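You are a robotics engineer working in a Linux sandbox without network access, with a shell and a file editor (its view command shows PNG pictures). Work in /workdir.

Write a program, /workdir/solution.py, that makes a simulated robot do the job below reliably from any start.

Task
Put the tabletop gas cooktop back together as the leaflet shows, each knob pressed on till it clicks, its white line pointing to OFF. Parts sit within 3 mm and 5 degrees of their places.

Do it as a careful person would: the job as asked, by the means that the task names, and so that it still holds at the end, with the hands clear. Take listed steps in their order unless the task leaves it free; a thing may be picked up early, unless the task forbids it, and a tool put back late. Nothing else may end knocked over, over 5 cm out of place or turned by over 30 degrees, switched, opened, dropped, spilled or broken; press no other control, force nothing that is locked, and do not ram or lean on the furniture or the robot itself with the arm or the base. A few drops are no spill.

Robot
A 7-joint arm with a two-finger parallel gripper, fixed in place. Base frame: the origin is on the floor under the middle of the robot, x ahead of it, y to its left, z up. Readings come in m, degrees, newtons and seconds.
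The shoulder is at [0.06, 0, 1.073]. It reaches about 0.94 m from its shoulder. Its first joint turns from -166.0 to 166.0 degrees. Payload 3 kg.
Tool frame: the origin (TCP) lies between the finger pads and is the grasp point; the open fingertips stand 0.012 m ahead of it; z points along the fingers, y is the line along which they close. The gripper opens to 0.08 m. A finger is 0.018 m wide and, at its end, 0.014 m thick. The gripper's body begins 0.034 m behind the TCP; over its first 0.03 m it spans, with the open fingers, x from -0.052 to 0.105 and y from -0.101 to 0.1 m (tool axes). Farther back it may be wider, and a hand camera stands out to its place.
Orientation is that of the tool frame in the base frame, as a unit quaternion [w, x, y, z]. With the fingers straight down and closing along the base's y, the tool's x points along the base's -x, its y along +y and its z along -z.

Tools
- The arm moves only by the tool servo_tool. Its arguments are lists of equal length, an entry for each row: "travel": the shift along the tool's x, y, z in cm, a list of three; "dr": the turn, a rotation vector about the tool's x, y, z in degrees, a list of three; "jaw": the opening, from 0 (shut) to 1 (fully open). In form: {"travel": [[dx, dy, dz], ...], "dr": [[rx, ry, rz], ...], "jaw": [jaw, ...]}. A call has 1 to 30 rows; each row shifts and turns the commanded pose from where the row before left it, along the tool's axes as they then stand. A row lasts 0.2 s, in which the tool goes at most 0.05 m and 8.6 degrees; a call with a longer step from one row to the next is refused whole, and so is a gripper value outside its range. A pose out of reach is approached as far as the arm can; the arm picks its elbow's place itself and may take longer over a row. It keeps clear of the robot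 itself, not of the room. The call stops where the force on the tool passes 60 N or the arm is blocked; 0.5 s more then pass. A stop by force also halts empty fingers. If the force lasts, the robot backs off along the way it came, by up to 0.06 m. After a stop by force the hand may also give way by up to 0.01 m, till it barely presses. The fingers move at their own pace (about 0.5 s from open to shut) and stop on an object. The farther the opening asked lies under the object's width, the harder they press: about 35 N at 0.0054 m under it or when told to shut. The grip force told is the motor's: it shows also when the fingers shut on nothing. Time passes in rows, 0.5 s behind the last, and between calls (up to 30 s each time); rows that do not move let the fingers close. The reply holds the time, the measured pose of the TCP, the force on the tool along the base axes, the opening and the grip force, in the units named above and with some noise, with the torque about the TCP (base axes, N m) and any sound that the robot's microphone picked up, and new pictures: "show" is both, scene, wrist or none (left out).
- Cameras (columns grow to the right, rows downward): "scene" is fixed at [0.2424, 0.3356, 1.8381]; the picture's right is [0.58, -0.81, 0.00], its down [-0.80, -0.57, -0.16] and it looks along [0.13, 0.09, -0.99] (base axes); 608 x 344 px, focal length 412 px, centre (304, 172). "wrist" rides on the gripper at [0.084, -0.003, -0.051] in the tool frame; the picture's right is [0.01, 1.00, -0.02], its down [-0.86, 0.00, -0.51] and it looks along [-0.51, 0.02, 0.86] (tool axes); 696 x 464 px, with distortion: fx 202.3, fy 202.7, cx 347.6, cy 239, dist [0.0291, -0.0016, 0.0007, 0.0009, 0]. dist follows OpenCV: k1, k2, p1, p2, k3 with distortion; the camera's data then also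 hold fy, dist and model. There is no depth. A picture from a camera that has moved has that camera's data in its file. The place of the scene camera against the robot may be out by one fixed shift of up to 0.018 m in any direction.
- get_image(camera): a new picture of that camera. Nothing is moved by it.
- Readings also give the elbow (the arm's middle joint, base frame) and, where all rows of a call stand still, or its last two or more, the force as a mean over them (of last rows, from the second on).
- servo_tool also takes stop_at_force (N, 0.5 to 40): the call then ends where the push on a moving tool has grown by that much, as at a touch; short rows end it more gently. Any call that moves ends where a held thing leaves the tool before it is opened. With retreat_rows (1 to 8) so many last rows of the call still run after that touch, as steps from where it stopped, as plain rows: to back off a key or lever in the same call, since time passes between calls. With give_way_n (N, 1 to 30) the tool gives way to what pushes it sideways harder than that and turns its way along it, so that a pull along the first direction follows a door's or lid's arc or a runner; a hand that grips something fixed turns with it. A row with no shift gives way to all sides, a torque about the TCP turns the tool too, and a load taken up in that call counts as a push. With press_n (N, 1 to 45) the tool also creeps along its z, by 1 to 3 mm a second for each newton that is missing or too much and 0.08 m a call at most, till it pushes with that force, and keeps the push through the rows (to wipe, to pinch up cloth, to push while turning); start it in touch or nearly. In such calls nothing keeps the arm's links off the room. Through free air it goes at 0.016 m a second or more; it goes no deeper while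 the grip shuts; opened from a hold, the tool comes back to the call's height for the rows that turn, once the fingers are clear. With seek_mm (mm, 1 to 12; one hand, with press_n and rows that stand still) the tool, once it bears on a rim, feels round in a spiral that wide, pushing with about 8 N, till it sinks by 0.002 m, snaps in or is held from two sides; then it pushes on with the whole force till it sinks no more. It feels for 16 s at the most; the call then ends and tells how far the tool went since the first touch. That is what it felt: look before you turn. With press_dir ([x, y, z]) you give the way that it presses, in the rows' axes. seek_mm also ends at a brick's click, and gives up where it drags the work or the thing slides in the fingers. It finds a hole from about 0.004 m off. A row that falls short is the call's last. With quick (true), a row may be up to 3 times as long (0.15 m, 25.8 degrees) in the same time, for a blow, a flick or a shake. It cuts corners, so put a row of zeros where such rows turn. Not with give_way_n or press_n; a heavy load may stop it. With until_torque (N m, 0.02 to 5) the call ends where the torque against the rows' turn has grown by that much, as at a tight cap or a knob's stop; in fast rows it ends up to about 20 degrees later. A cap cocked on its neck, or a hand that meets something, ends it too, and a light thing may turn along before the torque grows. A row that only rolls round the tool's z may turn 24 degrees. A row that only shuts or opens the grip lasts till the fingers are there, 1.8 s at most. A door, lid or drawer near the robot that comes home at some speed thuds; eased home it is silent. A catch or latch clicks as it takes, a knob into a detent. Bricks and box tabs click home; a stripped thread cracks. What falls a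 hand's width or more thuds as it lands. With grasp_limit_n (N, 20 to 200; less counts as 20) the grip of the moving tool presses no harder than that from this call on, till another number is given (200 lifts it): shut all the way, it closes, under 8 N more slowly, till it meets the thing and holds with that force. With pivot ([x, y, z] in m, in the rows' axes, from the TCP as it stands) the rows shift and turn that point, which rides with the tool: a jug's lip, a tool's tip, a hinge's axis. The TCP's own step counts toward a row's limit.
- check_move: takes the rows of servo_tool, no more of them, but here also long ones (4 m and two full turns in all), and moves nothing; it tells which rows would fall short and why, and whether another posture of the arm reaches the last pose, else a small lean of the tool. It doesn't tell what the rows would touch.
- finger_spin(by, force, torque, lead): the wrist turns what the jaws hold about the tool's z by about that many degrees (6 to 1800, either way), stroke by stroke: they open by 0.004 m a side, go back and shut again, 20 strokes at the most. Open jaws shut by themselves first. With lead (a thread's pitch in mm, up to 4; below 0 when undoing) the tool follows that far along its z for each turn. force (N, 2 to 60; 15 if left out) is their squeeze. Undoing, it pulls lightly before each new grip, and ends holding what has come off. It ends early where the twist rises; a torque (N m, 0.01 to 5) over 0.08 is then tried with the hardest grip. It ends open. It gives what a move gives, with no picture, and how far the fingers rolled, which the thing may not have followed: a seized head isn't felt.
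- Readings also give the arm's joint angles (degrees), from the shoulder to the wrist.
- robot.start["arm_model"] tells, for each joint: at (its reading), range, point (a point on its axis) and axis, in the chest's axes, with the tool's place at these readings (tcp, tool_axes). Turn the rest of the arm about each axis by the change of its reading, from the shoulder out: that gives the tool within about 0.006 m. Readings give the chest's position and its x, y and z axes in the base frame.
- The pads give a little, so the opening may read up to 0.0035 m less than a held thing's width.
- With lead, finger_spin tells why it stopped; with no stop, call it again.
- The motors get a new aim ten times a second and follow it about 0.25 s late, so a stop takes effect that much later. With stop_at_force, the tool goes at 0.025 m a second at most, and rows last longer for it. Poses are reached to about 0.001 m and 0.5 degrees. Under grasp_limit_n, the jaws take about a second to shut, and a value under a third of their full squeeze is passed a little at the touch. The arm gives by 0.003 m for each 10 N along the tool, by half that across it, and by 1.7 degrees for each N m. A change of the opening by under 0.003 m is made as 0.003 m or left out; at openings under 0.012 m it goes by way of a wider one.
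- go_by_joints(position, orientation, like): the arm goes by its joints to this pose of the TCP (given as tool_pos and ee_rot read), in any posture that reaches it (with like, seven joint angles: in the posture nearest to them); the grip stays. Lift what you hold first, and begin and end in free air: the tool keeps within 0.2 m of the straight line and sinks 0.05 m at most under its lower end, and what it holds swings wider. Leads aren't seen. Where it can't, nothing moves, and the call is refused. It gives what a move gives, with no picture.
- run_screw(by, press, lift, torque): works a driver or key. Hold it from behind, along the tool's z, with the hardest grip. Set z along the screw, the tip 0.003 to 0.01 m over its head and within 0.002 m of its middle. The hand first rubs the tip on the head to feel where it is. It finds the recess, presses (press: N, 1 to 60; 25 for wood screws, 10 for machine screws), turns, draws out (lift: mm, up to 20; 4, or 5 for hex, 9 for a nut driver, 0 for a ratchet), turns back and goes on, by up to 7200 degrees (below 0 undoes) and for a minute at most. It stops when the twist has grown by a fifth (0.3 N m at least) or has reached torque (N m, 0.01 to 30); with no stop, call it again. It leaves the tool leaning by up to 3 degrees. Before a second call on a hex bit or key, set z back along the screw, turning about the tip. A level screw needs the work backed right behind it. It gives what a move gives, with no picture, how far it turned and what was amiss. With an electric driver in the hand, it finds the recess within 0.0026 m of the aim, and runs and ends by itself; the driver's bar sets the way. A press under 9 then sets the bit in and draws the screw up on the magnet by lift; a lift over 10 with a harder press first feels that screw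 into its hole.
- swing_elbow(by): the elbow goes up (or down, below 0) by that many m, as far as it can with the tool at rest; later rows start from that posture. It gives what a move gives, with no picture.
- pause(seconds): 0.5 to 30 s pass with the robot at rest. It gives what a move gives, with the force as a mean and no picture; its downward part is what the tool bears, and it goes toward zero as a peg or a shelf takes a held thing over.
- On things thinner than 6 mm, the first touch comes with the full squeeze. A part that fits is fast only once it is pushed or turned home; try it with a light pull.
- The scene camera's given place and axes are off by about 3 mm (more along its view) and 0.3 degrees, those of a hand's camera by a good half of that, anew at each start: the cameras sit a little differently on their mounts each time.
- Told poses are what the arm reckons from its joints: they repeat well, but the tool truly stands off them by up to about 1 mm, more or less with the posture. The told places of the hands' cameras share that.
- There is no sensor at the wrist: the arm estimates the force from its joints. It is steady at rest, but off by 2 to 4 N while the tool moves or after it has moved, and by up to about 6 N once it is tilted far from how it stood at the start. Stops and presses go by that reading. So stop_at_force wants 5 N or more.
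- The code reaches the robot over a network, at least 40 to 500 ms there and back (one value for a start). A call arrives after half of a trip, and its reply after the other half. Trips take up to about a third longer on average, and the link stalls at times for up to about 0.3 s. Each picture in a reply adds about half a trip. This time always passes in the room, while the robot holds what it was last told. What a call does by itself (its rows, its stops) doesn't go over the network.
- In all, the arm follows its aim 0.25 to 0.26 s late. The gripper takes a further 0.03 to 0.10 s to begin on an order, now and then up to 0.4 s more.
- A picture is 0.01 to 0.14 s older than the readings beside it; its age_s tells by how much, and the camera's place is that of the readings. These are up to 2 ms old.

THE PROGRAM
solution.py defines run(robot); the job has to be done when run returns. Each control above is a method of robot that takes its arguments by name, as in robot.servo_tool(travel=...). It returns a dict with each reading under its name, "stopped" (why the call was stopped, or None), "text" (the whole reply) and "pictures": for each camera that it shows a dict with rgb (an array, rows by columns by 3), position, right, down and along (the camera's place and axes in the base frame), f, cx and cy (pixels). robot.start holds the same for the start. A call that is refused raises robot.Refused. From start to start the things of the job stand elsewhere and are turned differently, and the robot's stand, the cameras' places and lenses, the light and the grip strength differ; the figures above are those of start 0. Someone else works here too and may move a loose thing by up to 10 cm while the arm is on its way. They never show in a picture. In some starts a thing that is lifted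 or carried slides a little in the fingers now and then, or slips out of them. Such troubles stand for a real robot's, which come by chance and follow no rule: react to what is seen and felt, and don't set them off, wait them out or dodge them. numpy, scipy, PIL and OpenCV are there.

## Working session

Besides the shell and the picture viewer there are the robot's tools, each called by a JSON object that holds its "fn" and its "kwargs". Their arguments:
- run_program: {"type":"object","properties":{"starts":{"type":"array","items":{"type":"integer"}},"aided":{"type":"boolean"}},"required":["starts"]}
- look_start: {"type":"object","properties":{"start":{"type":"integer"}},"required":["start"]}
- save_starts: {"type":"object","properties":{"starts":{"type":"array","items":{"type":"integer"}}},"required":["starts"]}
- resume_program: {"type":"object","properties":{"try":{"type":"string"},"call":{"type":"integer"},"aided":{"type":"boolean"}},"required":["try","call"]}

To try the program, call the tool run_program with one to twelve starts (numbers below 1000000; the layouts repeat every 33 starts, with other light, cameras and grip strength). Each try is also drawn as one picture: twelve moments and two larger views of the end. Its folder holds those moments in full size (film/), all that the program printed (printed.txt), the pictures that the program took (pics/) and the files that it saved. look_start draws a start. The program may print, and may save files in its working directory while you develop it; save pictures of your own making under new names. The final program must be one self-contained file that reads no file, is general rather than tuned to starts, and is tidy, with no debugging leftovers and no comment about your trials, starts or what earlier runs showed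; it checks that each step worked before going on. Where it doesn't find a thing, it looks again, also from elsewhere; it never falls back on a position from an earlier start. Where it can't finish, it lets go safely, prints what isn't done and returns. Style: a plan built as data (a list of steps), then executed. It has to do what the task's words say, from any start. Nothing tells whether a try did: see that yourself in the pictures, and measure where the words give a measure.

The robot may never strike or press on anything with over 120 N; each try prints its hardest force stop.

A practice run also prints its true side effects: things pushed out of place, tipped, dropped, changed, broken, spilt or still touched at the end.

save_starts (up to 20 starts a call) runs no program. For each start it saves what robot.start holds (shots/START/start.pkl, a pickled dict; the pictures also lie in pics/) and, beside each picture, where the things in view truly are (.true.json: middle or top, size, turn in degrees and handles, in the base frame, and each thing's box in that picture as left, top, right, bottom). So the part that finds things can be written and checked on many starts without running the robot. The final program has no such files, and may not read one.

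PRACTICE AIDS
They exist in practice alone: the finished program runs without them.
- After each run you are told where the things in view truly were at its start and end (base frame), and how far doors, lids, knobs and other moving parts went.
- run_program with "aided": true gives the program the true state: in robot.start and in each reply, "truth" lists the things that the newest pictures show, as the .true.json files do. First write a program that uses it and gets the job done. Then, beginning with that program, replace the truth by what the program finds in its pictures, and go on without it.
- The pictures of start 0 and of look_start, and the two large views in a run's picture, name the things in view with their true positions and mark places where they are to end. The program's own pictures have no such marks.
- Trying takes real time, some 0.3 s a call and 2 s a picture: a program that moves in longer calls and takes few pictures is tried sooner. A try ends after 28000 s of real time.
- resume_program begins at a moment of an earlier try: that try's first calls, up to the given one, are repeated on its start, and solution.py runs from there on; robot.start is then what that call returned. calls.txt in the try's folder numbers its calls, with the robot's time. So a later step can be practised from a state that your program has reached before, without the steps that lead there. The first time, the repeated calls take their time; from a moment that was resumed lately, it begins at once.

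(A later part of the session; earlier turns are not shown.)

```bash
cd /workdir; head -4 runs/058_start7013/printed.txt | cut -c1-700; cmp solution.py dev/final_v10.py && echo restored; sed -n 140,318p src/a_geometry.py; cat dev/harness.py
```

```text
start 114.5 [0.4092, -0.421, 0.8396] 0.0082 [-1.5, -1.3, 0.3] None [{'name': 'large drip bowl', 'centre': [0.732, 0.009, 0.797], 'size': [0.128, 0.128, 0.018], 'yaw': -131.0, 'tilt': 0, 'foot_top_z': [0.788, 0.806]}, {'name': 'small drip bowl', 'centre': [0.428, -0.402, 0.764], 'size': [0.108, 0.108, 0.018], 'yaw': -40.0, 'tilt': 7, 'foot_top_z': [0.746, 0.781]}]
move 115.4 [0.4137, -0.4163, 0.8397] 0.0 [-2.2, -1.7, -1.1] stopped in row 1: the held thing left the tool; the commanded pose is now the measured one [{'name': 'large drip bowl', 'centre': [0.732, 0.009, 0.797], 'size': [0.128, 0.128, 0.018], 'yaw': -131.0, 'tilt': 0, 'foot_top_z': [0.788, 0.806]}, {'name': 'small drip bowl', 'centre': [0.216, -0.37, 0.027], 'size': [0.108, 0.108, 0.018], 'yaw': -154.0, 'tilt': 162, 'foot_top_z': [-0.005, 0.058]}]
['heard: thud']
img None None None None None [{'name': 'large drip bowl', 'centre': [0.732, 0.009, 0.797], 'size': [0.128, 0.128, 0.018], 'yaw': -131.0, 'tilt': 0, 'foot_top_z': [0.788, 0.806]}, {'name': 'small drip bowl', 'centre': [0.239, -0.368, 0.049], 'size': [0.108, 0.108, 0.018], 'yaw': -100.0, 'tilt': 88, 'foot_top_z': [-0.027, 0.125]}]
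restored
        return self.section.holds(np.hypot(points[..., 0], points[..., 1]), points[..., 2])


class Slab:
    """An upright plate with bevelled edges and an (along, height) profile."""

    def __init__(self, profile, thickness, bevel, yaw=0.0, sign=1, spacing=3.0):
        self.section, self.axes = Section(profile), rotation((0, 0, yaw))
        self.half = thickness / 2 - bevel / 2
        ahead, across = self.axes[:, 0], self.axes[:, 1]
        corners, normals = (v[:, :1] * ahead + v[:, 1:] * UP
                            for v in (self.section.corners, self.section.normals))
        mitre = normals + np.roll(normals, 1, 0)
        inset = corners - bevel * mitre / (mitre * normals).sum(1, keepdims=True)
        inner, rows = thickness / 2 - bevel, []
        for i, normal in enumerate(normals):
            j = (i + 1) % len(corners)
            tangent = unit(corners[j] - corners[i])
            for side in (across, -across):
                slope = unit(normal + side)
                rows.append(edge_rows(along(corners[i], corners[j], spacing) + side * inner,
                                      tangent, normal, slope, sign=sign))
                rows.append(edge_rows(along(inset[i], inset[j], spacing) + side * thickness / 2,
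                                      tangent, slope, side, sign=sign))
            rows.append(edge_rows(corners[i] + along(-across * inner, across * inner, spacing),
                                  across, normals[i - 1], normal, sign=sign))
        self.edges = np.vstack(rows)

    def holds(self, points):
        p = points @ self.axes
        return (np.abs(p[..., 1]) < self.half) & self.section.holds(p[..., 0], p[..., 2])


class Stripe:
    """A white rectangle painted on a level face."""

    def __init__(self, x, y, height):
        corners = np.array([(x[0], y[0], height), (x[1], y[0], height),
                            (x[1], y[1], height), (x[0], y[1], height)], float)
        self.edges = np.vstack([
            edge_rows(along(a, b, 1.5), unit(b - a), UP, UP, True, -1, np.cross(unit(b - a), UP))
            for a, b in zip(corners, np.roll(corners, -1, 0))])

    def holds(self, points):
        return np.zeros(points.shape[:-1], bool)


class Shape:
    """A rigid body made of solids. It looks the same again after `period` degrees (0: round)."""

    def __init__(self, kind, solids, period=0, colour="black"):
        self.kind, self.solids, self.period, self.colour = kind, solids, period, colour
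        self.edges = np.vstack([s.edges for s in solids])
        points = self.edges[:, :3]
        radii = np.hypot(points[:, 0], points[:, 1])
        self.radius, self.height = float(radii.max()), float(points[:, 2].max())
        self.hub = UP * points[radii > self.radius - 0.5, 2].mean()     # the middle of its widest rim
        self.middle = UP * (self.height + points[:, 2].min()) / 2
        self.extent = float(np.linalg.norm(points - self.middle, axis=1).max())

    def cloud(self):
        """Points that fill the body."""
        points = self.edges[:, :3]
        cells = grid(*[np.arange(a + 0.5, b, 1.9) for a, b in zip(points.min(0), points.max(0))])
        return np.vstack([points, cells[self.holds(cells)]])

    def holds(self, points):
        return np.any([s.holds(points) for s in self.solids], 0)

    def blocks(self, starts, ways):
        """Which rays meet the body."""
        offset = self.middle - starts
        nearest = (offset * ways).sum(1)
        chord = self.extent ** 2 - (offset ** 2).sum(1) + nearest ** 2
        met = np.zeros(len(starts), bool)
        near = np.flatnonzero((chord > 0) & (nearest + np.sqrt(np.abs(chord)) > 0))
        if len(near):
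            half = np.sqrt(chord[near])
            depths = np.linspace(np.maximum(nearest[near] - half, 0), nearest[near] + half,
                                 int(np.clip(self.extent, 24, 64)), axis=1)
            met[near] = self.holds(starts[near, None] + ways[near, None] * depths[..., None]).any(1)
        return met


class Assembly:
    """Shapes that move as one with the cooktop, as (shape, pose) pairs in its frame."""
    colour, middle = "steel", np.zeros(3)

    def __init__(self, members):
        self.members, edges = members, []
        for shape, pose in members:
            rows = shape.edges.copy()
            rows[:, :15] = (rows[:, :15].reshape(-1, 5, 3) @ pose[:3, :3].T).reshape(-1, 15)
            rows[:, :3] += pose[:3, 3]
            edges.append(rows[(rows[:, 2] > MIRRORED) | (shape.kind == "fitting")])
        self.kind, self.edges = "fitting", np.vstack(edges)

    def blocks(self, starts, ways):
        return np.any([shape.blocks(apply(inverse(pose), starts), ways @ pose[:3, :3])
                       for shape, pose in self.members], 0)


def drip_bowl(outer, hole):
    return Shape("bowl", [Round([
        (hole + 1.1, 0), (outer - 0.7, 0), (outer, 0.7), (outer, 17.3), (outer - 0.8, 18.1),
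        (outer - 3, 18.1), (outer - 3, 3), (hole + 3, 3), (hole + 3, 8), (hole, 8), (hole, 1.1)], spacing=4)])


def burner_head(outer):
    return Shape("head", [Round([
        (outer - 16.4, 0), (outer - 12, 0), (outer - 12, 8.3), (outer, 8.3), (outer, 20),
        (outer - 5.05, 20), (outer - 6.6, 18.5), (outer - 6.6, 13), (outer - 16.4, 13)],
        creases=(0, 1, 4, 5, 6, 8), walls=(1, 3), sign=0)], colour="brass")


def burner_cap(outer):
    return Shape("cap", [Round([
        (0, 0), (outer - 8.5, 0), (outer - 8.5, 5.8), (outer, 5.8), (outer, 13.6), (outer - 2, 15.1),
        (0, 15.9)], walls=(1, 3), spacing=2)], colour="dark")


def pan_support(outer, tip):
    inner = outer - 7.2
    ring = Round([(inner + 1.6, 0), (outer, 0), (outer, 12.2), (outer - 0.8, 13),
                  (inner + 0.8, 13), (inner, 12.2), (inner, 1.6)], spacing=4)
    prong = [(inner + 1.3, 11), (outer, 11), (outer, 48.4), (outer - 3.6, 52), (tip + 1, 52),
             (tip, 51), (tip, 45.4), (outer - 8.8, 40.1)]
    return Shape("support", [ring] + [Slab(prong, 7.1, 0.7, yaw, spacing=5)
                                      for yaw in (45, 135, 225, 315)], period=90)


def control_knob():
    skirt = Round([(0, 0), (16.9, 0), (17.3, 0.4), (16.5, 9.3), (14.9, 11.1), (0, 11.1)], spacing=2)
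    bar = Slab([(-15.8, 8), (15.8, 8), (15.8, 24.3), (13.9, 26.2), (-13.9, 26.2), (-15.8, 24.3)],
               12.9, 1.9, 90, spacing=2)
    return Shape("knob", [skirt, bar, Stripe((-1.35, 1.35), (1.9, 14.65), 26.6)], period=360)


def burner_cup(outer):
    return Shape("fitting", [Round([
        (outer - 8.7, 0), (outer, 0), (outer, 14.6), (outer - 1.4, 16.2), (outer - 7.4, 16.2),
        (outer - 8.7, 14.6)], creases=(2, 3, 4, 5), sign=0, spacing=4)], colour="steel")


# The cooktop's frame: origin in the middle of its plate, x to the right, y to the back (OFF).
LARGE_BURNER, SMALL_BURNER = (-105, 30), (115, 30)
LEFT_STEM, RIGHT_STEM = (-45, -88), (45, -88)
PLATE = np.array([210.0, 120.0])                    # half sizes
BOARD, BOARD_MIDDLE = np.array([450.0, 175.0]), np.array([0.0, -42.0])
BOARD_LEVEL, TABLE_LEVEL, TABLE_FRONT = -50.0, -58.0, -265.0
MIRRORED = 5.0      # up to this height, what stands on the plate runs on into its mirror image

HOUSING = Shape("fitting", [Slab([(-210, -3.5), (210, -3.5), (210, -3), (207, 0), (-207, 0),
                                  (-210, -3)], 236, 0.1, sign=0, spacing=12)], colour="steel")
COLLAR = Shape("fitting", [Round([(0, 0), (11.55, 0), (11.55, 2), (0, 2)], spacing=1.5)])
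STEM = Shape("fitting", [Round([(0, 2), (3, 2), (3, 12.5), (1.8, 15), (0, 15)], sign=0)], colour="steel")
FITTINGS = Assembly([(shape, frame((*at, 0))) for shape, at in [
    (burner_cup(26.9), LARGE_BURNER), (burner_cup(19.9), SMALL_BURNER),
    *itertools.product((COLLAR, STEM), (LEFT_STEM, RIGHT_STEM))]])
LARGE_BOWL, SMALL_BOWL = drip_bowl(63.9, 28.1), drip_bowl(53.9, 21.1)
LARGE_HEAD, SMALL_HEAD = burner_head(28.55), burner_head(21.55)
LARGE_CAP, SMALL_CAP = burner_cap(29), burner_cap(22)
LARGE_SUPPORT, SMALL_SUPPORT = pan_support(72.5, 25.1), pan_support(62.5, 18.1)
KNOB = control_knob()
LEAFLET = Shape("leaflet", [Slab([(0, 3), (5, 0), (153, 262), (148, 265)], 420, 0.1, 90, sign=0, spacing=8)],
                colour="white")


def hand_boxes(opening):
    """The fingers, the gripper's body and its camera, as (low, high) corners in the tool frame."""
    w = opening / 2
    finger = [((-9, w, -6), (9, w + 14.5, 12)), ((-9.5, w + 6, -14), (9.5, w + 21, -6)),
              ((-11, w + 7, -34), (11, w + 27, -14))]
    other = [((a[0], -b[1], a[2]), (b[0], -a[1], b[2])) for a, b in finger]
    body = [((-24, -101, -64), (24, 101, -34)), ((-52, -101, -90), (45, 101, -48)),
            ((24, -22, -90), (105, 22, -34))]
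    return np.array(finger + other + body, float)



# ======================= development harness =======================
import pickle as _pk, time as _tm, traceback as _tb
import builtins as _bi
_OUT=[]
_DROP=0
def print(*a,**k):
    line=' '.join(str(x) for x in a); _OUT.append(line if line[:1]==' ' or line[:3] in('FIN','END') else f'>> [{len(_R.log)}] '+line)
    if line.startswith(('FINAL','END')): _bi.print(line[:170])
np.set_printoptions(precision=1, suppress=True, linewidth=170)
_SKIP=('t','tool_pos','ee_rot','contact_force','ft_torque','width','finger_force','joint angles','elbow','chest position','chest axes','taken','mean force','stops so far')
class _Rec:
    def __init__(s, robot):
        s.r=robot; s.start=robot.start; s.Refused=robot.Refused; s.log=[]; s.truth=robot.start.get('truth'); s.t=0; s.known={}; s.job=None; s.fmax=0; s.busy=False; s.dropped=[]; s.rng=np.random.default_rng()
        s.note(s.truth)
    def note(s,truth):
        for t in truth or []:
            c=np.array(t['centre'])*1000; key=t['name']
            if key=='cooktop knob':
                continue
            old=s.known.get(key); s.known[key]=t
            held=s.job and s.job.held and _name(s.job.held.shape)==key
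            if held: t['held']=True
            if old is not None and not held and not old.get('held') and (np.linalg.norm(np.array(old['centre'])*1000-c)>3 or abs(old['tilt']-t['tilt'])>3):
                print(f'      [{len(s.log)}] !!MOVED',key,old['centre'],old['tilt'],'->',t['centre'],t['tilt'])
    def __getattr__(s, name):
        def call(**kw):
            import sys
            if _DROP and name=='servo_tool' and s.job and s.job.held and not s.busy and kw['jaw'][0]==0 and 'stop_at_force' not in kw:
                f=sys._getframe(1); st=[]
                while f: st.append(f.f_code.co_name); f=f.f_back
                key=id(s.job.held); n=len(kw['jaw'])
                if 'travel' in st and 'place' in st and n>3 and s.dropped.count(s.job.held.shape)<(2 if s.job.held.shape is KNOB else 1):
                    s.dropped.append(s.job.held.shape)
                    if s.rng.random()<_DROP*(2 if s.job.held.shape.kind=='head' else 1):
                        s.busy=True; k=int(s.rng.integers(0,n)); m=min(n,k+2)
                        call(travel=kw['travel'][:m],dr=kw['dr'][:m],jaw=[0]*k+[min(1,(s.job.grip+14)/80)]*(m-k))
                        out=dict(call(travel=[[0,0,0]]*3,dr=[[0,0,0]]*3,jaw=[0]*3)); s.busy=False
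                        T=[t for t in s.truth or [] if t['name']==_name(s.job.held.shape)]
                        print(f'      [{len(s.log)}] !!DROP',_name(s.job.held.shape),f'{k}/{n}',[(str(apply(inverse(s.job.cooktop),np.array(t['centre'])*1000).round()),t['tilt']) for t in T])
                        out['stopped']='injected drop'; return out
            out=getattr(s.r,name)(**kw); s.log.append((name,kw,{k:v for k,v in out.items() if k!='pictures'}))
            if out.get('truth'): s.truth=out['truth']; s.note(s.truth)
            s.t=out.get('t',s.t)
            if 'contact_force' in out: s.fmax=max(s.fmax,np.linalg.norm(out['contact_force']))
            extra=[l[:170] for l in out['text'].split('\n') if l.split(':')[0] not in _SKIP and not l.startswith('joints allow') and 'as much as was asked' not in l]
            if extra: print(f'      [{len(s.log)}] ##',name,{k:v for k,v in kw.items() if k not in('travel','dr','jaw')},extra,out.get('contact_force'),out.get('width'))
            return out
        return call
def _name(shape):
    return 'cooktop knob' if shape is KNOB else next(s.name for s in PLAN if s.shape is shape)
def _err(shape,pose):
    T=[t for t in (_R.truth or []) if t['name']==_name(shape)]
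    if not T: return ''
    c=apply(pose,shape.middle); t=min(T,key=lambda t:np.linalg.norm(np.array(t['centre'])*1000-c))
    per=shape.period or 1e-9
    return f"ERR {c-np.array(t['centre'])*1000} tilt {lean(pose):.1f}/{t['tilt']}"+(f" dyaw {(bearing(pose[:,0])-t['yaw']+per/2)%per-per/2:.1f}" if shape.period else '')
def _loc(job,pose):
    l=inverse(job.cooktop)@pose; return f"at {l[:3,3]} yaw {bearing(l[:,0]):.0f} lean {lean(l):.1f}"
def _wrap(name,after):
    f=getattr(Job,name,None)
    if f is None: return
    def g(self,*a,**k):
        _R.job=self
        t=_tm.process_time(); before=None if self.in_hand is None else self.in_hand.copy()
        out=f(self,*a,**k)
        print(f'  [{len(_R.log)} t={_R.t:.0f} cpu={_tm.process_time()-t:.1f}] {name}',after(self,a,out,before)); return out
    setattr(Job,name,g)
def _hold(j,a,o,b):
    d=j.in_hand@inverse(b); sl=' !!SLIDE' if np.linalg.norm(apply(j.in_hand,j.held.shape.middle)-apply(b,j.held.shape.middle))>2.2 or np.linalg.norm(rotation_vector(d))>3 else ''
    return f"w={j.arm.width:.1f} score {agreement(j.held.shape,o.tool@j.in_hand,[o],j.bodies()):.2f} d={j.in_hand[:3,3]-b[:3,3]} r={rotation_vector(d)} {_err(j.held.shape,o.tool@j.in_hand)} {_loc(j,o.tool@j.in_hand)}{sl}"
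def _truez():
    t=_R.known.get('cooktop board'); return '' if t is None else f"true z {t['foot_top_z'][1]*1000+50:.0f}"
_wrap('find_cooktop',lambda j,a,o,b:f"{j.cooktop[:3,3]} {bearing(j.cooktop[:,0]):.2f}")
_wrap('feel_plate',lambda j,a,o,b:f"{o:.1f} seen {j.cooktop[2,3]:.1f} {_truez()}")
_wrap('calibrate',lambda j,a,o,b:setattr(_R,'ct0',j.cooktop) or f"{j.cooktop[:3,3]} {bearing(j.cooktop[:,0]):.2f} cam {j.arm.correction[:3,3]} {rotation_vector(j.arm.correction)*10}/10deg")
_wrap('survey',lambda j,a,o,b:('leaflet '+_loc(j,j.leaflets[0]) if len(j.leaflets)==1 else '!!NO LEAFLET')+''.join(f"\n      {_name(p.shape)} {p.score:.2f} {_loc(j,p.pose)} {_err(p.shape,p.pose)}" for p in j.parts if not p.fitted))
_wrap('measure',lambda j,a,o,b:f"{_name(a[0].shape)} {o} {a[0].score:.2f} {_loc(j,a[0].pose)} {_err(a[0].shape,a[0].pose)}")
_wrap('choose_grasp',lambda j,a,o,b:'!!NO GRASP' if o[0] is None else f"w={o[0].width:.0f} cost {o[0].cost:.1f} fits={o[1]} at {o[0].tool[:3,3]} twist {j.arm.twist(a[0].pose@o[0].tool):.0f} tilt {lean(a[0].pose@o[0].tool@FINGERS_DOWN):.0f} slack {j.arm.slack(a[0].pose@o[0].tool):.0f}")
def _fc(j,a,o,b):
    l=inverse(j.cooktop)@o
    return f"{len(a[0])} views {l[:2,3]} yaw {bearing(l[:,0]):.2f}"+(' !!FOLLOWED' if len(a[0])>1 else '')
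_wrap('seen_cooktop',_fc)
_wrap('aim',lambda j,a,o,b:f"goal {(inverse(j.cooktop)@o)[:2,3]-a[0].seat[:2]} off {(j.arm.pose@j.in_hand-o)[:3,3]} twist {j.arm.twist(j.arm.pose):.0f} slack {j.arm.slack(j.arm.pose):.0f}")
_wrap('check_hold',_hold)
_wrap('lower',lambda j,a,o,b:f"{o} "+' '.join(str((np.array(l[2]['tool_pos'])*1000-j.tool_over(a[0],0)[:3,3])) for l in _R.log[-6:] if l[1].get('stop_at_force')==7))
_wrap('sits',lambda j,a,o,b:f"{a[0].name} {o} {a[1].score:.2f} off {(inverse(j.cooktop)@a[1].pose)[:3,3]-a[0].seat} {_err(a[1].shape,a[1].pose)}")
_wrap('press_home',lambda j,a,o,b:' '.join(f"{l[2]['tool_pos'][2]*1000-j.cooktop[2,3]:.1f}:{l[2]['contact_force'][2]:.0f}{'*' if 'heard' in l[2]['text'] else ''}" for l in _R.log[-12:] if 'tool_pos' in l[2]))
_CASES=[]
_look=Arm.look
def _look2(self):
    import sys
    v=_look(self); j=_R.job; f=sys._getframe(1); st=[]
    while f: st.append(f.f_code.co_name); f=f.f_back
    if j is not None and j.cooktop is not None:
        _CASES.append(dict(call=len(_R.log),stack=[n for n in st if n not in('g',)][:5],cooktop=j.cooktop,leaflets=j.leaflets,parts=[(_name(p.shape),p.pose,p.fitted and p.fitted.name,p is j.held) for p in j.parts],in_hand=j.in_hand,as_taken=j.as_taken,grip=j.grip,correction=self.correction,camera=self.camera,reading={k:v for k,v in self.reading.items() if k!='pictures'},truth=_R.truth))
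    return v
Arm.look=_look2
_rel=Job.release
def _release(self,*a,**k):
    print(f'  [{len(_R.log)}] release',_loc(self,self.arm.pose@self.in_hand),'F',self.arm.reading['contact_force']); return _rel(self,*a,**k)
Job.release=_release
def _final():
    j=_R.job
    if j is None or j.cooktop is None or not _R.truth: return
    pose=hand_frame(apply(j.cooktop,(0,-110,230)),bearing(j.cooktop[:,1]))
    j.arm.move(pose); _R.get_image(camera='wrist'); out=[]; ok=True
    for s in PLAN:
        want=apply(j.cooktop,s.seat+s.shape.middle); T=[t for t in _R.truth if t['name']==_name(s.shape)]
        if not T: out.append(s.name+' unseen'); ok=False; continue
        t=min(T,key=lambda t:np.linalg.norm(np.array(t['centre'])*1000-want)); e=np.array(t['centre'])*1000-want; per=s.shape.period or 1e-9
        dy=(t['yaw']-bearing(j.cooktop[:,0])+per/2)%per-per/2
        ok&=np.linalg.norm(e)<3 and t['tilt']<5 and abs(dy)<5
        out.append(f"{np.hypot(*e[:2]):.1f}/{e[2]:.0f}"+(f"/t{t['tilt']}" if t['tilt'] else '')+(f"/y{dy:.0f}" if s.shape.period else ''))
    print('FINAL','OK' if ok and j.arm.clicks>=2 else 'BAD',' '.join(out),'clicks',j.arm.clicks)
_run=run
def run(robot):
    global _R
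    _R=_Rec(robot)
    try: _run(_R); _final()
    except Exception: print(_tb.format_exc())
    finally:
        if getattr(robot,'replay',0) is not True: _pk.dump(({k:v for k,v in robot.start.items() if k!='pictures'},_R.log),open('log.pkl','wb'))
        if getattr(robot,'replay',0) is not True: _pk.dump(_CASES,open('cases.pkl','wb'))
        print('END cpu',round(_tm.process_time()),'calls',len(_R.log),'t',round(_R.t),'fmax',round(_R.fmax))
        if getattr(robot,'replay',0) is not True: open('trace.txt','w').write('\n'.join(_OUT)+'\n')
_RESEAT=0
if _RESEAT:
    _aim=Job.aim; _sits=Job.sits; _turn={}
    def _aim2(self,step,seat,view):
        g=_aim(self,step,seat,view)
        if step.shape.kind=='support' and step not in self.checked:
            a=_turn.setdefault(step.name,_R.rng.choice([-1,1])*_R.rng.choice([5,7,12])); g=g@frame(yaw=a); print('      !!TURN',a)
        return g
    def _sits2(self,step,part,views,tol):
        return _sits(self,step,part,views,0 if tol<1.1 and step.shape.kind in('bowl','head','cap') else tol)
    Job.aim=_aim2; Job.sits=_sits2
```

```bash
cd /workdir; grep -H "held thing left" runs/*/trace.txt runs/*/printed.txt | grep -v '##' | cut -c1-150; ls runs | cut -c1-3 | uniq -c | tr '\n' ';'
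```

```text
runs/010_start3/trace.txt:>> [53] small drip bowl: the arm was stopped: stopped in row 4: the held thing left the tool; the commanded pose is now the 
runs/010_start3/trace.txt:>> [131] large burner cap: the arm was stopped: stopped in row 3: the held thing left the tool; the commanded pose is now th
runs/010_start5/trace.txt:>> [118] large burner cap: the arm was stopped: stopped in row 3: the held thing left the tool; the commanded pose is now th
runs/010_start5/trace.txt:>> [191] small pan support: the arm was stopped: stopped in row 4: the held thing left the tool; the commanded pose is now t
runs/021_start19/trace.txt:>> [125] large burner cap: the arm was stopped: stopped in row 1: the held thing left the tool; the commanded pose is now t
runs/024_start2/trace.txt:>> [30] large burner cap the arm was stopped: stopped in row 4: the held thing left the tool; the commanded pose is now the 
runs/024_start2/trace.txt:>> [64] large burner head the arm was stopped: stopped in row 1: the held thing left the tool; the commanded pose is now the
runs/027_start7/trace.txt:>> [63] small burner cap the arm was stopped: stopped in row 4: the held thing left the tool; the commanded pose is now the 
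runs/028_start2/trace.txt:>> [263] large burner cap: the arm was stopped: stopped in row 4: the held thing left the tool; the commanded pose is now th
runs/029_start7/trace.txt:>> [291] small burner cap the arm was stopped: stopped in row 4: the held thing left the tool; the commanded pose is now the
runs/031_start67/trace.txt:>> [268] small pan support: the arm was stopped: stopped in row 4: the held thing left the tool; the commanded pose is now 
runs/031_start74/trace.txt:>> [50] large drip bowl: the arm was stopped: stopped in row 2: the held thing left the tool; the commanded pose is now the
runs/032_start72/trace.txt:>> [300] small pan support: the arm was stopped: stopped in row 4: the held thing left the tool; the commanded pose is now 
runs/032_start72/trace.txt:>> [329] small pan support: the arm was stopped: stopped in row 3: the held thing left the tool; the commanded pose is now 
runs/032_start76/trace.txt:>> [32] large drip bowl: the arm was stopped: stopped in row 2: the held thing left the tool; the commanded pose is now the
runs/032_start76/trace.txt:>> [225] large burner cap: the arm was stopped: stopped in row 3: the held thing left the tool; the commanded pose is now t
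runs/032_start84/trace.txt:>> [127] small burner head: the arm was stopped: stopped in row 3: the held thing left the tool; the commanded pose is now 
runs/036_start100/trace.txt:>> [98] small burner head: the arm was stopped: stopped in row 4: the held thing left the tool; the commanded pose is now 
runs/046_start135/trace.txt:>> [129] small burner head: the arm was stopped: stopped in row 3: the held thing left the tool; the commanded pose is now
runs/046_start151/trace.txt:>> [32] large drip bowl: the arm was stopped: stopped in row 2: the held thing left the tool; the commanded pose is now th
runs/048_start396/trace.txt:>> [190] small pan support: the arm was stopped: stopped in row 3: the held thing left the tool; the commanded pose is now
runs/049_start440/trace.txt:>> [32] large drip bowl: the arm was stopped: stopped in row 2: the held thing left the tool; the commanded pose is now th
runs/049_start440/trace.txt:>> [135] large burner cap: the arm was stopped: stopped in row 3: the held thing left the tool; the commanded pose is now 
runs/049_start442/trace.txt:>> [32] large drip bowl: the arm was stopped: stopped in row 2: the held thing left the tool; the commanded pose is now th
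runs/049_start449/trace.txt:>> [173] large pan support: the arm was stopped: stopped in row 3: the held thing left the tool; the commanded pose is now
runs/050_start442/trace.txt:>> [131] large burner cap: the arm was stopped: stopped in row 1: the held thing left the tool; the commanded pose is now 
runs/050_start442/trace.txt:>> [165] small burner cap: the arm was stopped: stopped in row 4: the held thing left the tool; the commanded pose is now 
runs/050_start502/trace.txt:>> [198] small pan support: the arm was stopped: stopped in row 4: the held thing left the tool; the commanded pose is now
runs/050_start514/trace.txt:>> [33] large drip bowl: the arm was stopped: stopped in row 8: the held thing left the tool; the commanded pose is now th
runs/056_start92/trace.txt:>> [32] large drip bowl: the arm was stopped: stopped in row 2: the held thing left the tool; the commanded pose is now the
runs/056_start95/trace.txt:>> [194] small pan support: the arm was stopped: stopped in row 3: the held thing left the tool; the commanded pose is now 
runs/056_start98/trace.txt:>> [96] small burner head: the arm was stopped: stopped in row 4: the held thing left the tool; the commanded pose is now t
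runs/057_start7013/printed.txt:small drip bowl: the arm was stopped: stopped in row 1: the held thing left the tool; the commanded pose is now the mea
runs/057_start7022/printed.txt:large pan support: the arm was stopped: stopped in row 3: the held thing left the tool; the commanded pose is now the m
runs/057_start7032/printed.txt:large burner cap: the arm was stopped: stopped in row 7: the held thing left the tool; the commanded pose is now the me
runs/057_start7032/printed.txt:large burner cap: the arm was stopped: stopped in row 4: the held thing left the tool; the commanded pose is now the me
runs/058_start7013/printed.txt:move 115.4 [0.4137, -0.4163, 0.8397] 0.0 [-2.2, -1.7, -1.1] stopped in row 1: the held thing left the tool; the command
      1 002;      1 003;      1 004;      1 005;      1 006;      4 007;      4 008;      3 009;      9 010;      4 012;      1 013;      1 014;      1 015;      1 016;      1 017;      4 018;      4 019;      6 020;      7 021;      1 022;      1 023;      1 024;      1 025;      1 026;      2 027;      2 028;      2 029;      2 030;      6 031;      6 032;      1 033;      1 034;      1 035;      8 036;      6 043;      1 044;      6 045;      8 046;     10 047;     12 048;     12 049;     12 050;      6 051;     10 052;      1 053;      1 054;      4 055;     10 056;     12 057;      1 058;
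```

```bash
cd /workdir; for r in 010_start3:53 031_start74:50 032_start76:32 046_start151:32 049_start440:32 049_start442:32 050_start514:33 056_start92:32 031_start67:268 048_start396:190 049_start449:173 050_start502:198 056_start95:194; do d=${r%%:*}; n=${r##*:}; echo "=== $d"; grep -n -B4 -A4 "^>> \[$n\]" runs/$d/trace.txt | grep -E 'choose_grasp|check_hold|measure|MOVED' | cut -c1-210; done
```

```text
=== 010_start3
25-  [47 t=84 cpu=0.1] measure small drip bowl True 0.87 at [335.2 -91.8 -51. ] yaw 40 lean 0.1 ERR [ 0.  -0.4  0.1] tilt 0.1/0
26-  [47 t=84 cpu=0.3] choose_grasp w=3 cost 0.0 fits=True at [ 13.6 -50.7  17.5] twist -1 tilt 0 slack 203
27-  [49 t=86 cpu=0.1] measure small drip bowl True 0.85 at [334.8 -92.1 -50.3] yaw 40 lean 0.4 ERR [-0.4 -0.4  0.8] tilt 0.4/0
28-      [53] ## servo_tool {} ['stopped in row 4: the held thing left the tool; the commanded pose is now the measured one'] [0.4, -1.2, -0.6] 0.0
29:>> [53] small drip bowl: the arm was stopped: stopped in row 4: the held thing left the tool; the commanded pose is now the measured one
30-  [58 t=100 cpu=0.1] measure small drip bowl True 0.88 at [336.4 -92.7 -51.3] yaw 40 lean 0.1 ERR [ 0.3 -0.9 -0.2] tilt 0.1/0
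31-  [58 t=100 cpu=0.3] choose_grasp w=3 cost 0.0 fits=True at [ 13.6 -50.7  17.5] twist -1 tilt 0 slack 203
32-  [60 t=102 cpu=0.4] measure small drip bowl True 0.81 at [335.9 -92.8 -50.1] yaw 40 lean 0.7 ERR [ 0.  -0.7  1. ] tilt 0.7/0
33-  [65 t=111 cpu=0.1] check_hold w=3.4 score 0.89 d=[ 0.2 -0.5 -1.7] r=[-0.4 -0.5 -0. ] ERR [0.2 0.6 0.9] tilt 0.9/1 at [335.9 -92.4 -24.2] yaw 40 lean 0.9
=== 031_start74
23-  [41 t=75 cpu=0.2] choose_grasp w=3 cost 0.0 fits=True at [-60.3  16.2  17.5] twist -3 tilt 0 slack 65
24-  [44 t=80 cpu=0.6] measure large drip bowl True 0.79 at [-275.3  -96.9  -49.4] yaw 43 lean 0.5 ERR [-1.4  0.1  0.8] tilt 0.5/0
25-  [49 t=86 cpu=0.0] check_hold w=3.5 score 0.78 d=[-0.1  0.8  0.2] r=[ 0.3 -0.3 -0. ] ERR [-0.2 -0.1  0.8] tilt 0.1/0 at [-276.4  -96.9  -24.4] yaw 43 lean 0.1
26-      [50] ## servo_tool {} ['stopped in row 2: the held thing left the tool; the commanded pose is now the measured one'] [0.6, 1.0, -1.4] 0.0
27:>> [50] large drip bowl: the arm was stopped: stopped in row 2: the held thing left the tool; the commanded pose is now the measured one
28-  [54 t=91 cpu=0.3] measure large drip bowl True 0.92 at [-304.2 -107.3  -49.8] yaw 43 lean 0.1 ERR [-0.6  0.2  0.5] tilt 0.1/0
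29-  [54 t=91 cpu=0.2] choose_grasp w=3 cost 0.0 fits=True at [-60.3  16.2  17.5] twist -6 tilt 0 slack 58
30-  [57 t=95 cpu=0.1] measure large drip bowl True 0.91 at [-304.4 -107.1  -49.8] yaw 43 lean 0.2 ERR [-0.6  0.5  0.4] tilt 0.1/0
31-  [62 t=101 cpu=0.0] check_hold w=2.4 score 0.86 d=[-0.7  0.8  0. ] r=[-0.3 -0.  -0. ] ERR [-0.2  0.1  0.9] tilt 0.2/0 at [-305.2 -107.1  -25.3] yaw 43 lean 0.2
=== 032_start76
16-  [23 t=58 cpu=0.2] choose_grasp w=3 cost 0.0 fits=True at [-60.3  16.2  17.5] twist 5 tilt 0 slack 69
17-  [26 t=62 cpu=0.1] measure large drip bowl True 0.81 at [-314.8 -134.9  -49.8] yaw 57 lean 0.5 ERR [-0.3  0.3  0.7] tilt 0.5/0
18-  [31 t=68 cpu=0.1] check_hold w=2.9 score 0.77 d=[ 1.5  0.7 -0.3] r=[-0.3 -0.2  0. ] ERR [-0.  -0.1  0.9] tilt 0.5/0 at [-314.  -136.2  -24.7] yaw 57 lean 0.5
19-      [32] ## servo_tool {} ['stopped in row 2: the held thing left the tool; the commanded pose is now the measured one'] [0.1, 0.1, -1.4] 0.0
20:>> [32] large drip bowl: the arm was stopped: stopped in row 2: the held thing left the tool; the commanded pose is now the measured one
21-      [33] ## servo_tool {} ['stopped in row 1: the held thing left the tool; the commanded pose is now the measured one'] [0.1, 0.1, -1.4] 0.0
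22-  [36 t=74 cpu=0.3] measure large drip bowl False 0.81 at [-314.6 -135.9  -49.4] yaw 57 lean 0.5 ERR [39.9 -3.4  1.1] tilt 0.5/0
23-  [38 t=77 cpu=0.1] measure large drip bowl True 0.85 at [-339.  -167.5  -50.2] yaw 57 lean 0.1 ERR [ 0.1 -0.2  0.3] tilt 0.1/0
24-  [38 t=77 cpu=0.2] choose_grasp w=3 cost 0.0 fits=True at [-60.3  16.2  17.5] twist 2 tilt 0 slack 79
=== 046_start151
16-  [23 t=52 cpu=0.2] choose_grasp w=3 cost 0.0 fits=True at [-54.   31.2  17.5] twist -3 tilt 0 slack 190
17-  [26 t=56 cpu=0.1] measure large drip bowl True 0.84 at [-314.6 -134.3  -50. ] yaw 58 lean 0.2 ERR [-1.   0.   0.6] tilt 0.2/0
18-  [31 t=62 cpu=0.1] check_hold w=2.5 score 0.82 d=[-0.5  0.8  0. ] r=[-0.5  0.2 -0. ] ERR [-0.4  0.4  1.1] tilt 0.2/0 at [-316.1 -133.9  -25.4] yaw 58 lean 0.2
19-      [32] ## servo_tool {} ['stopped in row 2: the held thing left the tool; the commanded pose is now the measured one'] [0.4, -0.2, -2.2] 0.0
20:>> [32] large drip bowl: the arm was stopped: stopped in row 2: the held thing left the tool; the commanded pose is now the measured one
21-  [36 t=68 cpu=0.1] measure large drip bowl True 0.88 at [-327.9 -141.   -50.2] yaw 58 lean 0.1 ERR [-0.8  0.6  0.3] tilt 0.1/0
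22-  [36 t=68 cpu=0.2] choose_grasp w=3 cost 0.0 fits=True at [-54.   31.2  17.5] twist -4 tilt 0 slack 190
23-  [39 t=72 cpu=0.1] measure large drip bowl True 0.87 at [-327.8 -141.1  -50. ] yaw 58 lean 0.3 ERR [-0.8  0.5  0.5] tilt 0.3/0
24-  [44 t=78 cpu=0.1] check_hold w=2.8 score 0.80 d=[ 1.   1.1 -0.3] r=[-0.3  0.1  0. ] ERR [-1.3  0.6  0.6] tilt 0.2/0 at [-327.9 -142.9  -24.9] yaw 58 lean 0.2
=== 049_start440
16-  [23 t=56 cpu=0.3] choose_grasp w=3 cost 0.0 fits=True at [-54.   31.2  17.5] twist 6 tilt 0 slack 175
17-  [26 t=60 cpu=1.0] measure large drip bowl True 0.80 at [-314.6 -134.1  -49.8] yaw 79 lean 0.3 ERR [0.8 0.8 0.7] tilt 0.3/0
18-  [31 t=67 cpu=0.1] check_hold w=3.0 score 0.85 d=[-1.5 -0.2  0.6] r=[-0.8  0.2 -0. ] ERR [0.5 0.6 1. ] tilt 0.7/1 at [-315.3 -133.4  -25.5] yaw 79 lean 0.7
19-      [32] ## servo_tool {} ['stopped in row 2: the held thing left the tool; the commanded pose is now the measured one'] [0.3, -0.4, -0.5] 0.0
20:>> [32] large drip bowl: the arm was stopped: stopped in row 2: the held thing left the tool; the commanded pose is now the measured one
21-      [33] ## servo_tool {} ['stopped in row 1: the held thing left the tool; the commanded pose is now the measured one'] [0.2, -0.3, -0.6] 0.0
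22-  [36 t=73 cpu=0.1] measure large drip bowl True 0.89 at [-341.1 -159.   -49.8] yaw 79 lean 0.1 ERR [0.4 0.3 0.7] tilt 0.1/0
23-  [36 t=73 cpu=0.3] choose_grasp w=3 cost 0.0 fits=True at [-54.   31.2  17.5] twist 2 tilt 0 slack 174
24-  [39 t=78 cpu=0.1] measure large drip bowl True 0.82 at [-341.  -159.   -49.7] yaw 79 lean 0.2 ERR [0.4 0.3 0.8] tilt 0.1/0
=== 049_start442
16-  [23 t=72 cpu=0.3] choose_grasp w=3 cost 0.0 fits=True at [-60.3  16.2  17.5] twist -2 tilt 0 slack 147
17-  [26 t=76 cpu=0.1] measure large drip bowl True 0.92 at [-314.4 -134.3  -49.9] yaw 53 lean 0.3 ERR [ 0.7 -1.   0.5] tilt 0.3/0
18-  [31 t=83 cpu=0.1] check_hold w=3.9 score 0.76 d=[ 0.2  0.5 -0.2] r=[-0.  -0.2  0. ] ERR [ 0.2 -0.4  0.7] tilt 0.1/0 at [-314.5 -135.   -24.7] yaw 53 lean 0.1
19-      [32] ## servo_tool {} ['stopped in row 2: the held thing left the tool; the commanded pose is now the measured one'] [0.0, -0.8, 0.3] 0.0
20:>> [32] large drip bowl: the arm was stopped: stopped in row 2: the held thing left the tool; the commanded pose is now the measured one
21-  [36 t=89 cpu=0.1] measure large drip bowl True 0.93 at [-327.3 -143.1  -50.3] yaw 53 lean 0.2 ERR [-0.1 -0.2  0.1] tilt 0.2/0
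22-  [36 t=89 cpu=0.2] choose_grasp w=3 cost 0.0 fits=True at [-60.3  16.2  17.5] twist -3 tilt 0 slack 146
23-  [39 t=94 cpu=0.1] measure large drip bowl True 0.89 at [-327.  -143.3  -49.8] yaw 52 lean 0.4 ERR [-0.1 -0.4  0.7] tilt 0.4/0
24-  [44 t=100 cpu=0.1] check_hold w=2.9 score 0.83 d=[ 2.2  0.1 -0.1] r=[-0.1 -0.3  0. ] ERR [-0.1 -1.   0.1] tilt 0.1/0 at [-326.5 -145.   -25.3] yaw 52 lean 0.1 !!SLIDE
=== 050_start514
16-  [23 t=60 cpu=0.3] choose_grasp w=3 cost 0.0 fits=True at [-54.   31.2  17.5] twist -3 tilt 0 slack 190
17-  [26 t=64 cpu=0.1] measure large drip bowl True 0.88 at [-314.9 -134.6  -50. ] yaw 58 lean 0.4 ERR [-0.7  0.3  0.8] tilt 0.4/0
18-  [31 t=71 cpu=0.2] check_hold w=2.4 score 0.74 d=[-0.   0.3 -0.2] r=[-0.3 -0.1  0. ] ERR [-0.7  0.7  0.6] tilt 0.1/0 at [-315.9 -135.3  -25.3] yaw 58 lean 0.1
19-      [33] ## servo_tool {} ['stopped in row 8: the held thing left the tool; the commanded pose is now the measured one'] [-1.1, -0.3, 0.2] 0.0
20:>> [33] large drip bowl: the arm was stopped: stopped in row 8: the held thing left the tool; the commanded pose is now the measured one
21-  [37 t=80 cpu=0.7] measure large drip bowl False 0.88 at [-150.7   -4.7   16.1] yaw 48 lean 0.2 ERR [ 47.1 -17.8  17. ] tilt 0.2/0
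22-  [39 t=82 cpu=0.1] measure large drip bowl True 0.88 at [-190.3  -34.8    0.1] yaw 58 lean 0.2 ERR [ 0.5 -0.5  1. ] tilt 0.2/0
23-  [39 t=82 cpu=0.2] choose_grasp w=3 cost 0.0 fits=True at [ 44.1 -44.1  17.5] twist 7 tilt 0 slack 138
24-  [42 t=86 cpu=0.1] measure large drip bowl True 0.91 at [-190.6  -34.6    0.4] yaw 58 lean 0.2 ERR [ 0.5 -0.2  1.3] tilt 0.2/0
=== 056_start92
16-  [23 t=54 cpu=0.3] choose_grasp w=3 cost 0.0 fits=True at [-60.3  16.2  17.5] twist 7 tilt 0 slack 139
17-  [26 t=58 cpu=0.8] measure large drip bowl True 0.74 at [-315.1 -134.2  -49.5] yaw 56 lean 0.5 ERR [-0.3 -0.4  0.6] tilt 0.5/0
18-  [31 t=64 cpu=0.1] check_hold w=3.4 score 0.80 d=[0.4 0.4 0. ] r=[ 0.6 -0.   0. ] ERR [-0.5 -0.2  1.4] tilt 0.3/0 at [-315.  -135.6  -24.7] yaw 56 lean 0.3
19-      [32] ## servo_tool {} ['stopped in row 2: the held thing left the tool; the commanded pose is now the measured one'] [-1.0, 0.9, 0.4] 0.0
20:>> [32] large drip bowl: the arm was stopped: stopped in row 2: the held thing left the tool; the commanded pose is now the measured one
21-  [36 t=69 cpu=0.1] measure large drip bowl True 0.83 at [-321.1 -138.8  -49.9] yaw 56 lean 0.1 ERR [-0.6 -0.1  0.2] tilt 0.1/0
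22-  [36 t=69 cpu=0.2] choose_grasp w=3 cost 0.0 fits=True at [-60.3  16.2  17.5] twist 7 tilt 0 slack 140
23-  [39 t=73 cpu=0.9] measure large drip bowl True 0.78 at [-320.6 -139.1  -49.3] yaw 57 lean 0.1 ERR [-0.5 -0.6  0.8] tilt 0.2/0
24-  [44 t=79 cpu=0.1] check_hold w=2.7 score 0.81 d=[1.7 0.9 0.2] r=[0.2 0.  0. ] ERR [-0.5 -0.1  0.9] tilt 0.4/1 at [-320.7 -140.1  -24.2] yaw 57 lean 0.4
=== 031_start67
135-  [262 t=460 cpu=0.1] measure small pan support True 0.98 at [418.3  86.3 -49.8] yaw 136 lean 0.4 ERR [-0.6  0.5  0.5] tilt 0.4/0 dyaw 0.1
136-  [262 t=460 cpu=0.1] choose_grasp w=7 cost 2.0 fits=True at [-21.1  21.1  54.4] twist 24 tilt 20 slack 13
137-  [264 t=463 cpu=0.1] measure small pan support True 0.99 at [418.2  86.1 -49.8] yaw 136 lean 0.4 ERR [-0.7  0.6  0.4] tilt 0.4/0 dyaw 0.1
138-      [268] ## servo_tool {} ['stopped in row 4: the held thing left the tool; the commanded pose is now the measured one'] [1.6, -2.1, -0.1] 0.0
139:>> [268] small pan support: the arm was stopped: stopped in row 4: the held thing left the tool; the commanded pose is now the measured one
140-  [272 t=475 cpu=0.1] measure small pan support True 0.98 at [421.2  80.4 -49.9] yaw 142 lean 0.1 ERR [-0.  -0.2  0.3] tilt 0.1/0 dyaw -0.4
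141-  [272 t=475 cpu=0.1] choose_grasp w=7 cost 2.0 fits=True at [-21.1  21.1  54.4] twist 30 tilt 20 slack 15
142-  [275 t=478 cpu=0.2] measure small pan support True 0.99 at [421.3  80.4 -50. ] yaw 142 lean 0.1 ERR [-0.1 -0.3  0.2] tilt 0.1/0 dyaw -0.3
143-  [280 t=485 cpu=0.1] check_hold w=6.9 score 0.99 d=[-0.5  0.3  0. ] r=[-0.  -0.1 -0.1] ERR [ 0.1 -0.3  0.8] tilt 0.3/0 dyaw -0.3 at [421.2  80.5 -24.4] yaw 142 lean 0.3
=== 048_start396
93-  [181 t=276 cpu=0.3] choose_grasp w=7 cost 0.0 fits=True at [ 20.4 -20.4  52. ] twist -9 tilt 0 slack 26
94-  [184 t=280 cpu=0.2] measure small pan support True 0.97 at [311.1  68.5 -49.7] yaw 109 lean 0.1 ERR [0.9 0.2 0.7] tilt 0.1/0 dyaw -0.1
95-  [189 t=288 cpu=0.1] check_hold w=6.4 score 0.98 d=[ 0.7  0.4 -0.1] r=[ 0.   0.1 -0. ] ERR [0.2 0.5 1. ] tilt 0.1/0 dyaw -0.2 at [311.1  68.9 -24.4] yaw 108 lean 0.1
96-      [190] ## servo_tool {} ['stopped in row 3: the held thing left the tool; the commanded pose is now the measured one'] [0.2, -0.1, 0.2] 0.0
97:>> [190] small pan support: the arm was stopped: stopped in row 3: the held thing left the tool; the commanded pose is now the measured one
98-  [193 t=292 cpu=0.3] measure small pan support True 0.96 at [316.  82. -50.] yaw 108 lean 0.1 ERR [0.1 0.7 0.4] tilt 0.1/0 dyaw 0.2
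99-  [193 t=292 cpu=0.2] choose_grasp w=7 cost 0.0 fits=True at [-20.4  20.4  52. ] twist -11 tilt 0 slack 68
100-  [196 t=296 cpu=0.2] measure small pan support True 0.97 at [316.1  82.  -50. ] yaw 108 lean 0.1 ERR [0.3 0.7 0.4] tilt 0.1/0 dyaw 0.1
101-  [201 t=303 cpu=0.1] check_hold w=6.4 score 0.99 d=[ 0.   0.3 -0.1] r=[-0.  -0.1 -0.1] ERR [0.2 0.9 1.4] tilt 0.1/0 dyaw 0.2 at [315.9  82.2 -25.1] yaw 108 lean 0.1
=== 049_start449
82-  [164 t=233 cpu=0.2] choose_grasp w=7 cost 0.0 fits=True at [-25.3 -25.3  52. ] twist 39 tilt 0 slack 31
83-  [167 t=236 cpu=0.1] measure large pan support True 0.94 at [-299.4  125.   -50.1] yaw 111 lean 0.2 ERR [-0.6  0.7  0.1] tilt 0.2/0 dyaw -0.3
84-  [172 t=242 cpu=0.1] check_hold w=6.7 score 0.99 d=[ 0.4  0.  -0.2] r=[0.  0.1 0.1] ERR [-0.1  0.3  0.8] tilt 0.1/0 dyaw -0.5 at [-298.7  123.7  -25.4] yaw 110 lean 0.1
85-      [173] ## servo_tool {} ['stopped in row 3: the held thing left the tool; the commanded pose is now the measured one'] [0.6, 1.7, -1.0] 0.0
86:>> [173] large pan support: the arm was stopped: stopped in row 3: the held thing left the tool; the commanded pose is now the measured one
87-  [176 t=246 cpu=0.1] measure large pan support True 0.95 at [-290.   118.2  -50. ] yaw 112 lean 0.1 ERR [0.  0.2 0.2] tilt 0.1/0 dyaw 0.0
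88-  [176 t=246 cpu=0.2] choose_grasp w=7 cost 0.0 fits=True at [-25.3 -25.3  52. ] twist 41 tilt 0 slack 41
89-  [179 t=249 cpu=0.2] measure large pan support True 0.95 at [-289.9  118.3  -50. ] yaw 112 lean 0.1 ERR [0.2 0.2 0.2] tilt 0.1/0 dyaw 0.1
90-  [184 t=255 cpu=0.1] check_hold w=6.7 score 0.99 d=[ 0.1 -0.1  0. ] r=[ 0.  -0.1  0. ] ERR [-0.3 -0.3  0.9] tilt 0.1/0 dyaw -0.0 at [-289.8  117.6  -25.3] yaw 112 lean 0.1
=== 050_start502
97-  [191 t=316 cpu=0.1] measure small pan support True 0.99 at [319.1   8.6 -49.8] yaw 122 lean 0.1 ERR [-0.2 -0.9  1.4] tilt 0.1/0 dyaw 0.1
98-  [191 t=316 cpu=0.3] choose_grasp w=7 cost 0.0 fits=True at [ 20.4 -20.4  52. ] twist 18 tilt 0 slack 68
99-  [194 t=319 cpu=0.2] measure small pan support True 0.97 at [318.9   8.8 -49.7] yaw 122 lean 0.1 ERR [-0.2 -0.7  1.6] tilt 0.1/0 dyaw 0.2
100-      [198] ## servo_tool {} ['stopped in row 4: the held thing left the tool; the commanded pose is now the measured one'] [-2.3, 0.1, 0.5] 0.0
101:>> [198] small pan support: the arm was stopped: stopped in row 4: the held thing left the tool; the commanded pose is now the measured one
102-  [202 t=331 cpu=0.1] measure small pan support True 0.98 at [318.9   9.4 -49.8] yaw 121 lean 0.1 ERR [ 0.3 -0.3  1.4] tilt 0.1/0 dyaw 0.0
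103-  [202 t=331 cpu=0.3] choose_grasp w=7 cost 0.0 fits=True at [-20.4  20.4  52. ] twist 19 tilt 0 slack 121
104-  [205 t=335 cpu=0.2] measure small pan support True 0.97 at [318.9   9.3 -49.8] yaw 121 lean 0.1 ERR [ 0.2 -0.4  1.4] tilt 0.1/0 dyaw 0.1
105-  [210 t=342 cpu=0.1] check_hold w=6.7 score 0.97 d=[ 0.  -0.3 -0.1] r=[ 0.  -0.1  0.1] ERR [-0.1 -0.5  1.7] tilt 0.1/0 dyaw -0.0 at [318.8   8.9 -24.6] yaw 121 lean 0.1
=== 056_start95
93-  [185 t=261 cpu=0.1] choose_grasp w=7 cost 2.0 fits=True at [-21.1  21.1  54.4] twist 31 tilt 20 slack 17
94-  [188 t=264 cpu=0.2] measure small pan support True 0.97 at [327.1 105.5 -50.1] yaw 143 lean 0.1 ERR [-0.3  0.2 -0.2] tilt 0.1/0 dyaw -0.3
95-  [193 t=270 cpu=0.1] check_hold w=6.4 score 0.97 d=[-0.3  0.1  0.2] r=[0.1 0.  0.3] ERR [-0.2  0.7 -0.1] tilt 0.1/0 dyaw 0.5 at [327.7 104.5 -25. ] yaw 143 lean 0.1
96-      [194] ## servo_tool {} ['stopped in row 3: the held thing left the tool; the commanded pose is now the measured one'] [0.4, -0.6, 0.5] 0.0
97:>> [194] small pan support: the arm was stopped: stopped in row 3: the held thing left the tool; the commanded pose is now the measured one
98-  [197 t=274 cpu=0.1] measure small pan support True 0.95 at [331.5  92.9 -49.7] yaw 133 lean 0.2 ERR [0.  1.3 0.3] tilt 0.2/0 dyaw -0.0
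99-  [197 t=274 cpu=0.1] choose_grasp w=7 cost 2.0 fits=True at [-21.1  21.1  54.4] twist 22 tilt 20 slack 33
100-  [199 t=276 cpu=3.2] measure small pan support True 0.79 at [332.3  93.7 -50.7] yaw 133 lean 0.3 ERR [ 0.6  0.4 -0.8] tilt 0.3/0 dyaw 0.1
101-  [204 t=285 cpu=0.1] check_hold w=6.4 score 0.97 d=[ 0.1  0.3 -0.5] r=[0.  0.3 0. ] ERR [-0.1  0.6 -0.3] tilt 0.2/0 dyaw 0.2 at [332.2  92.8 -25.2] yaw 133 lean 0.2
```

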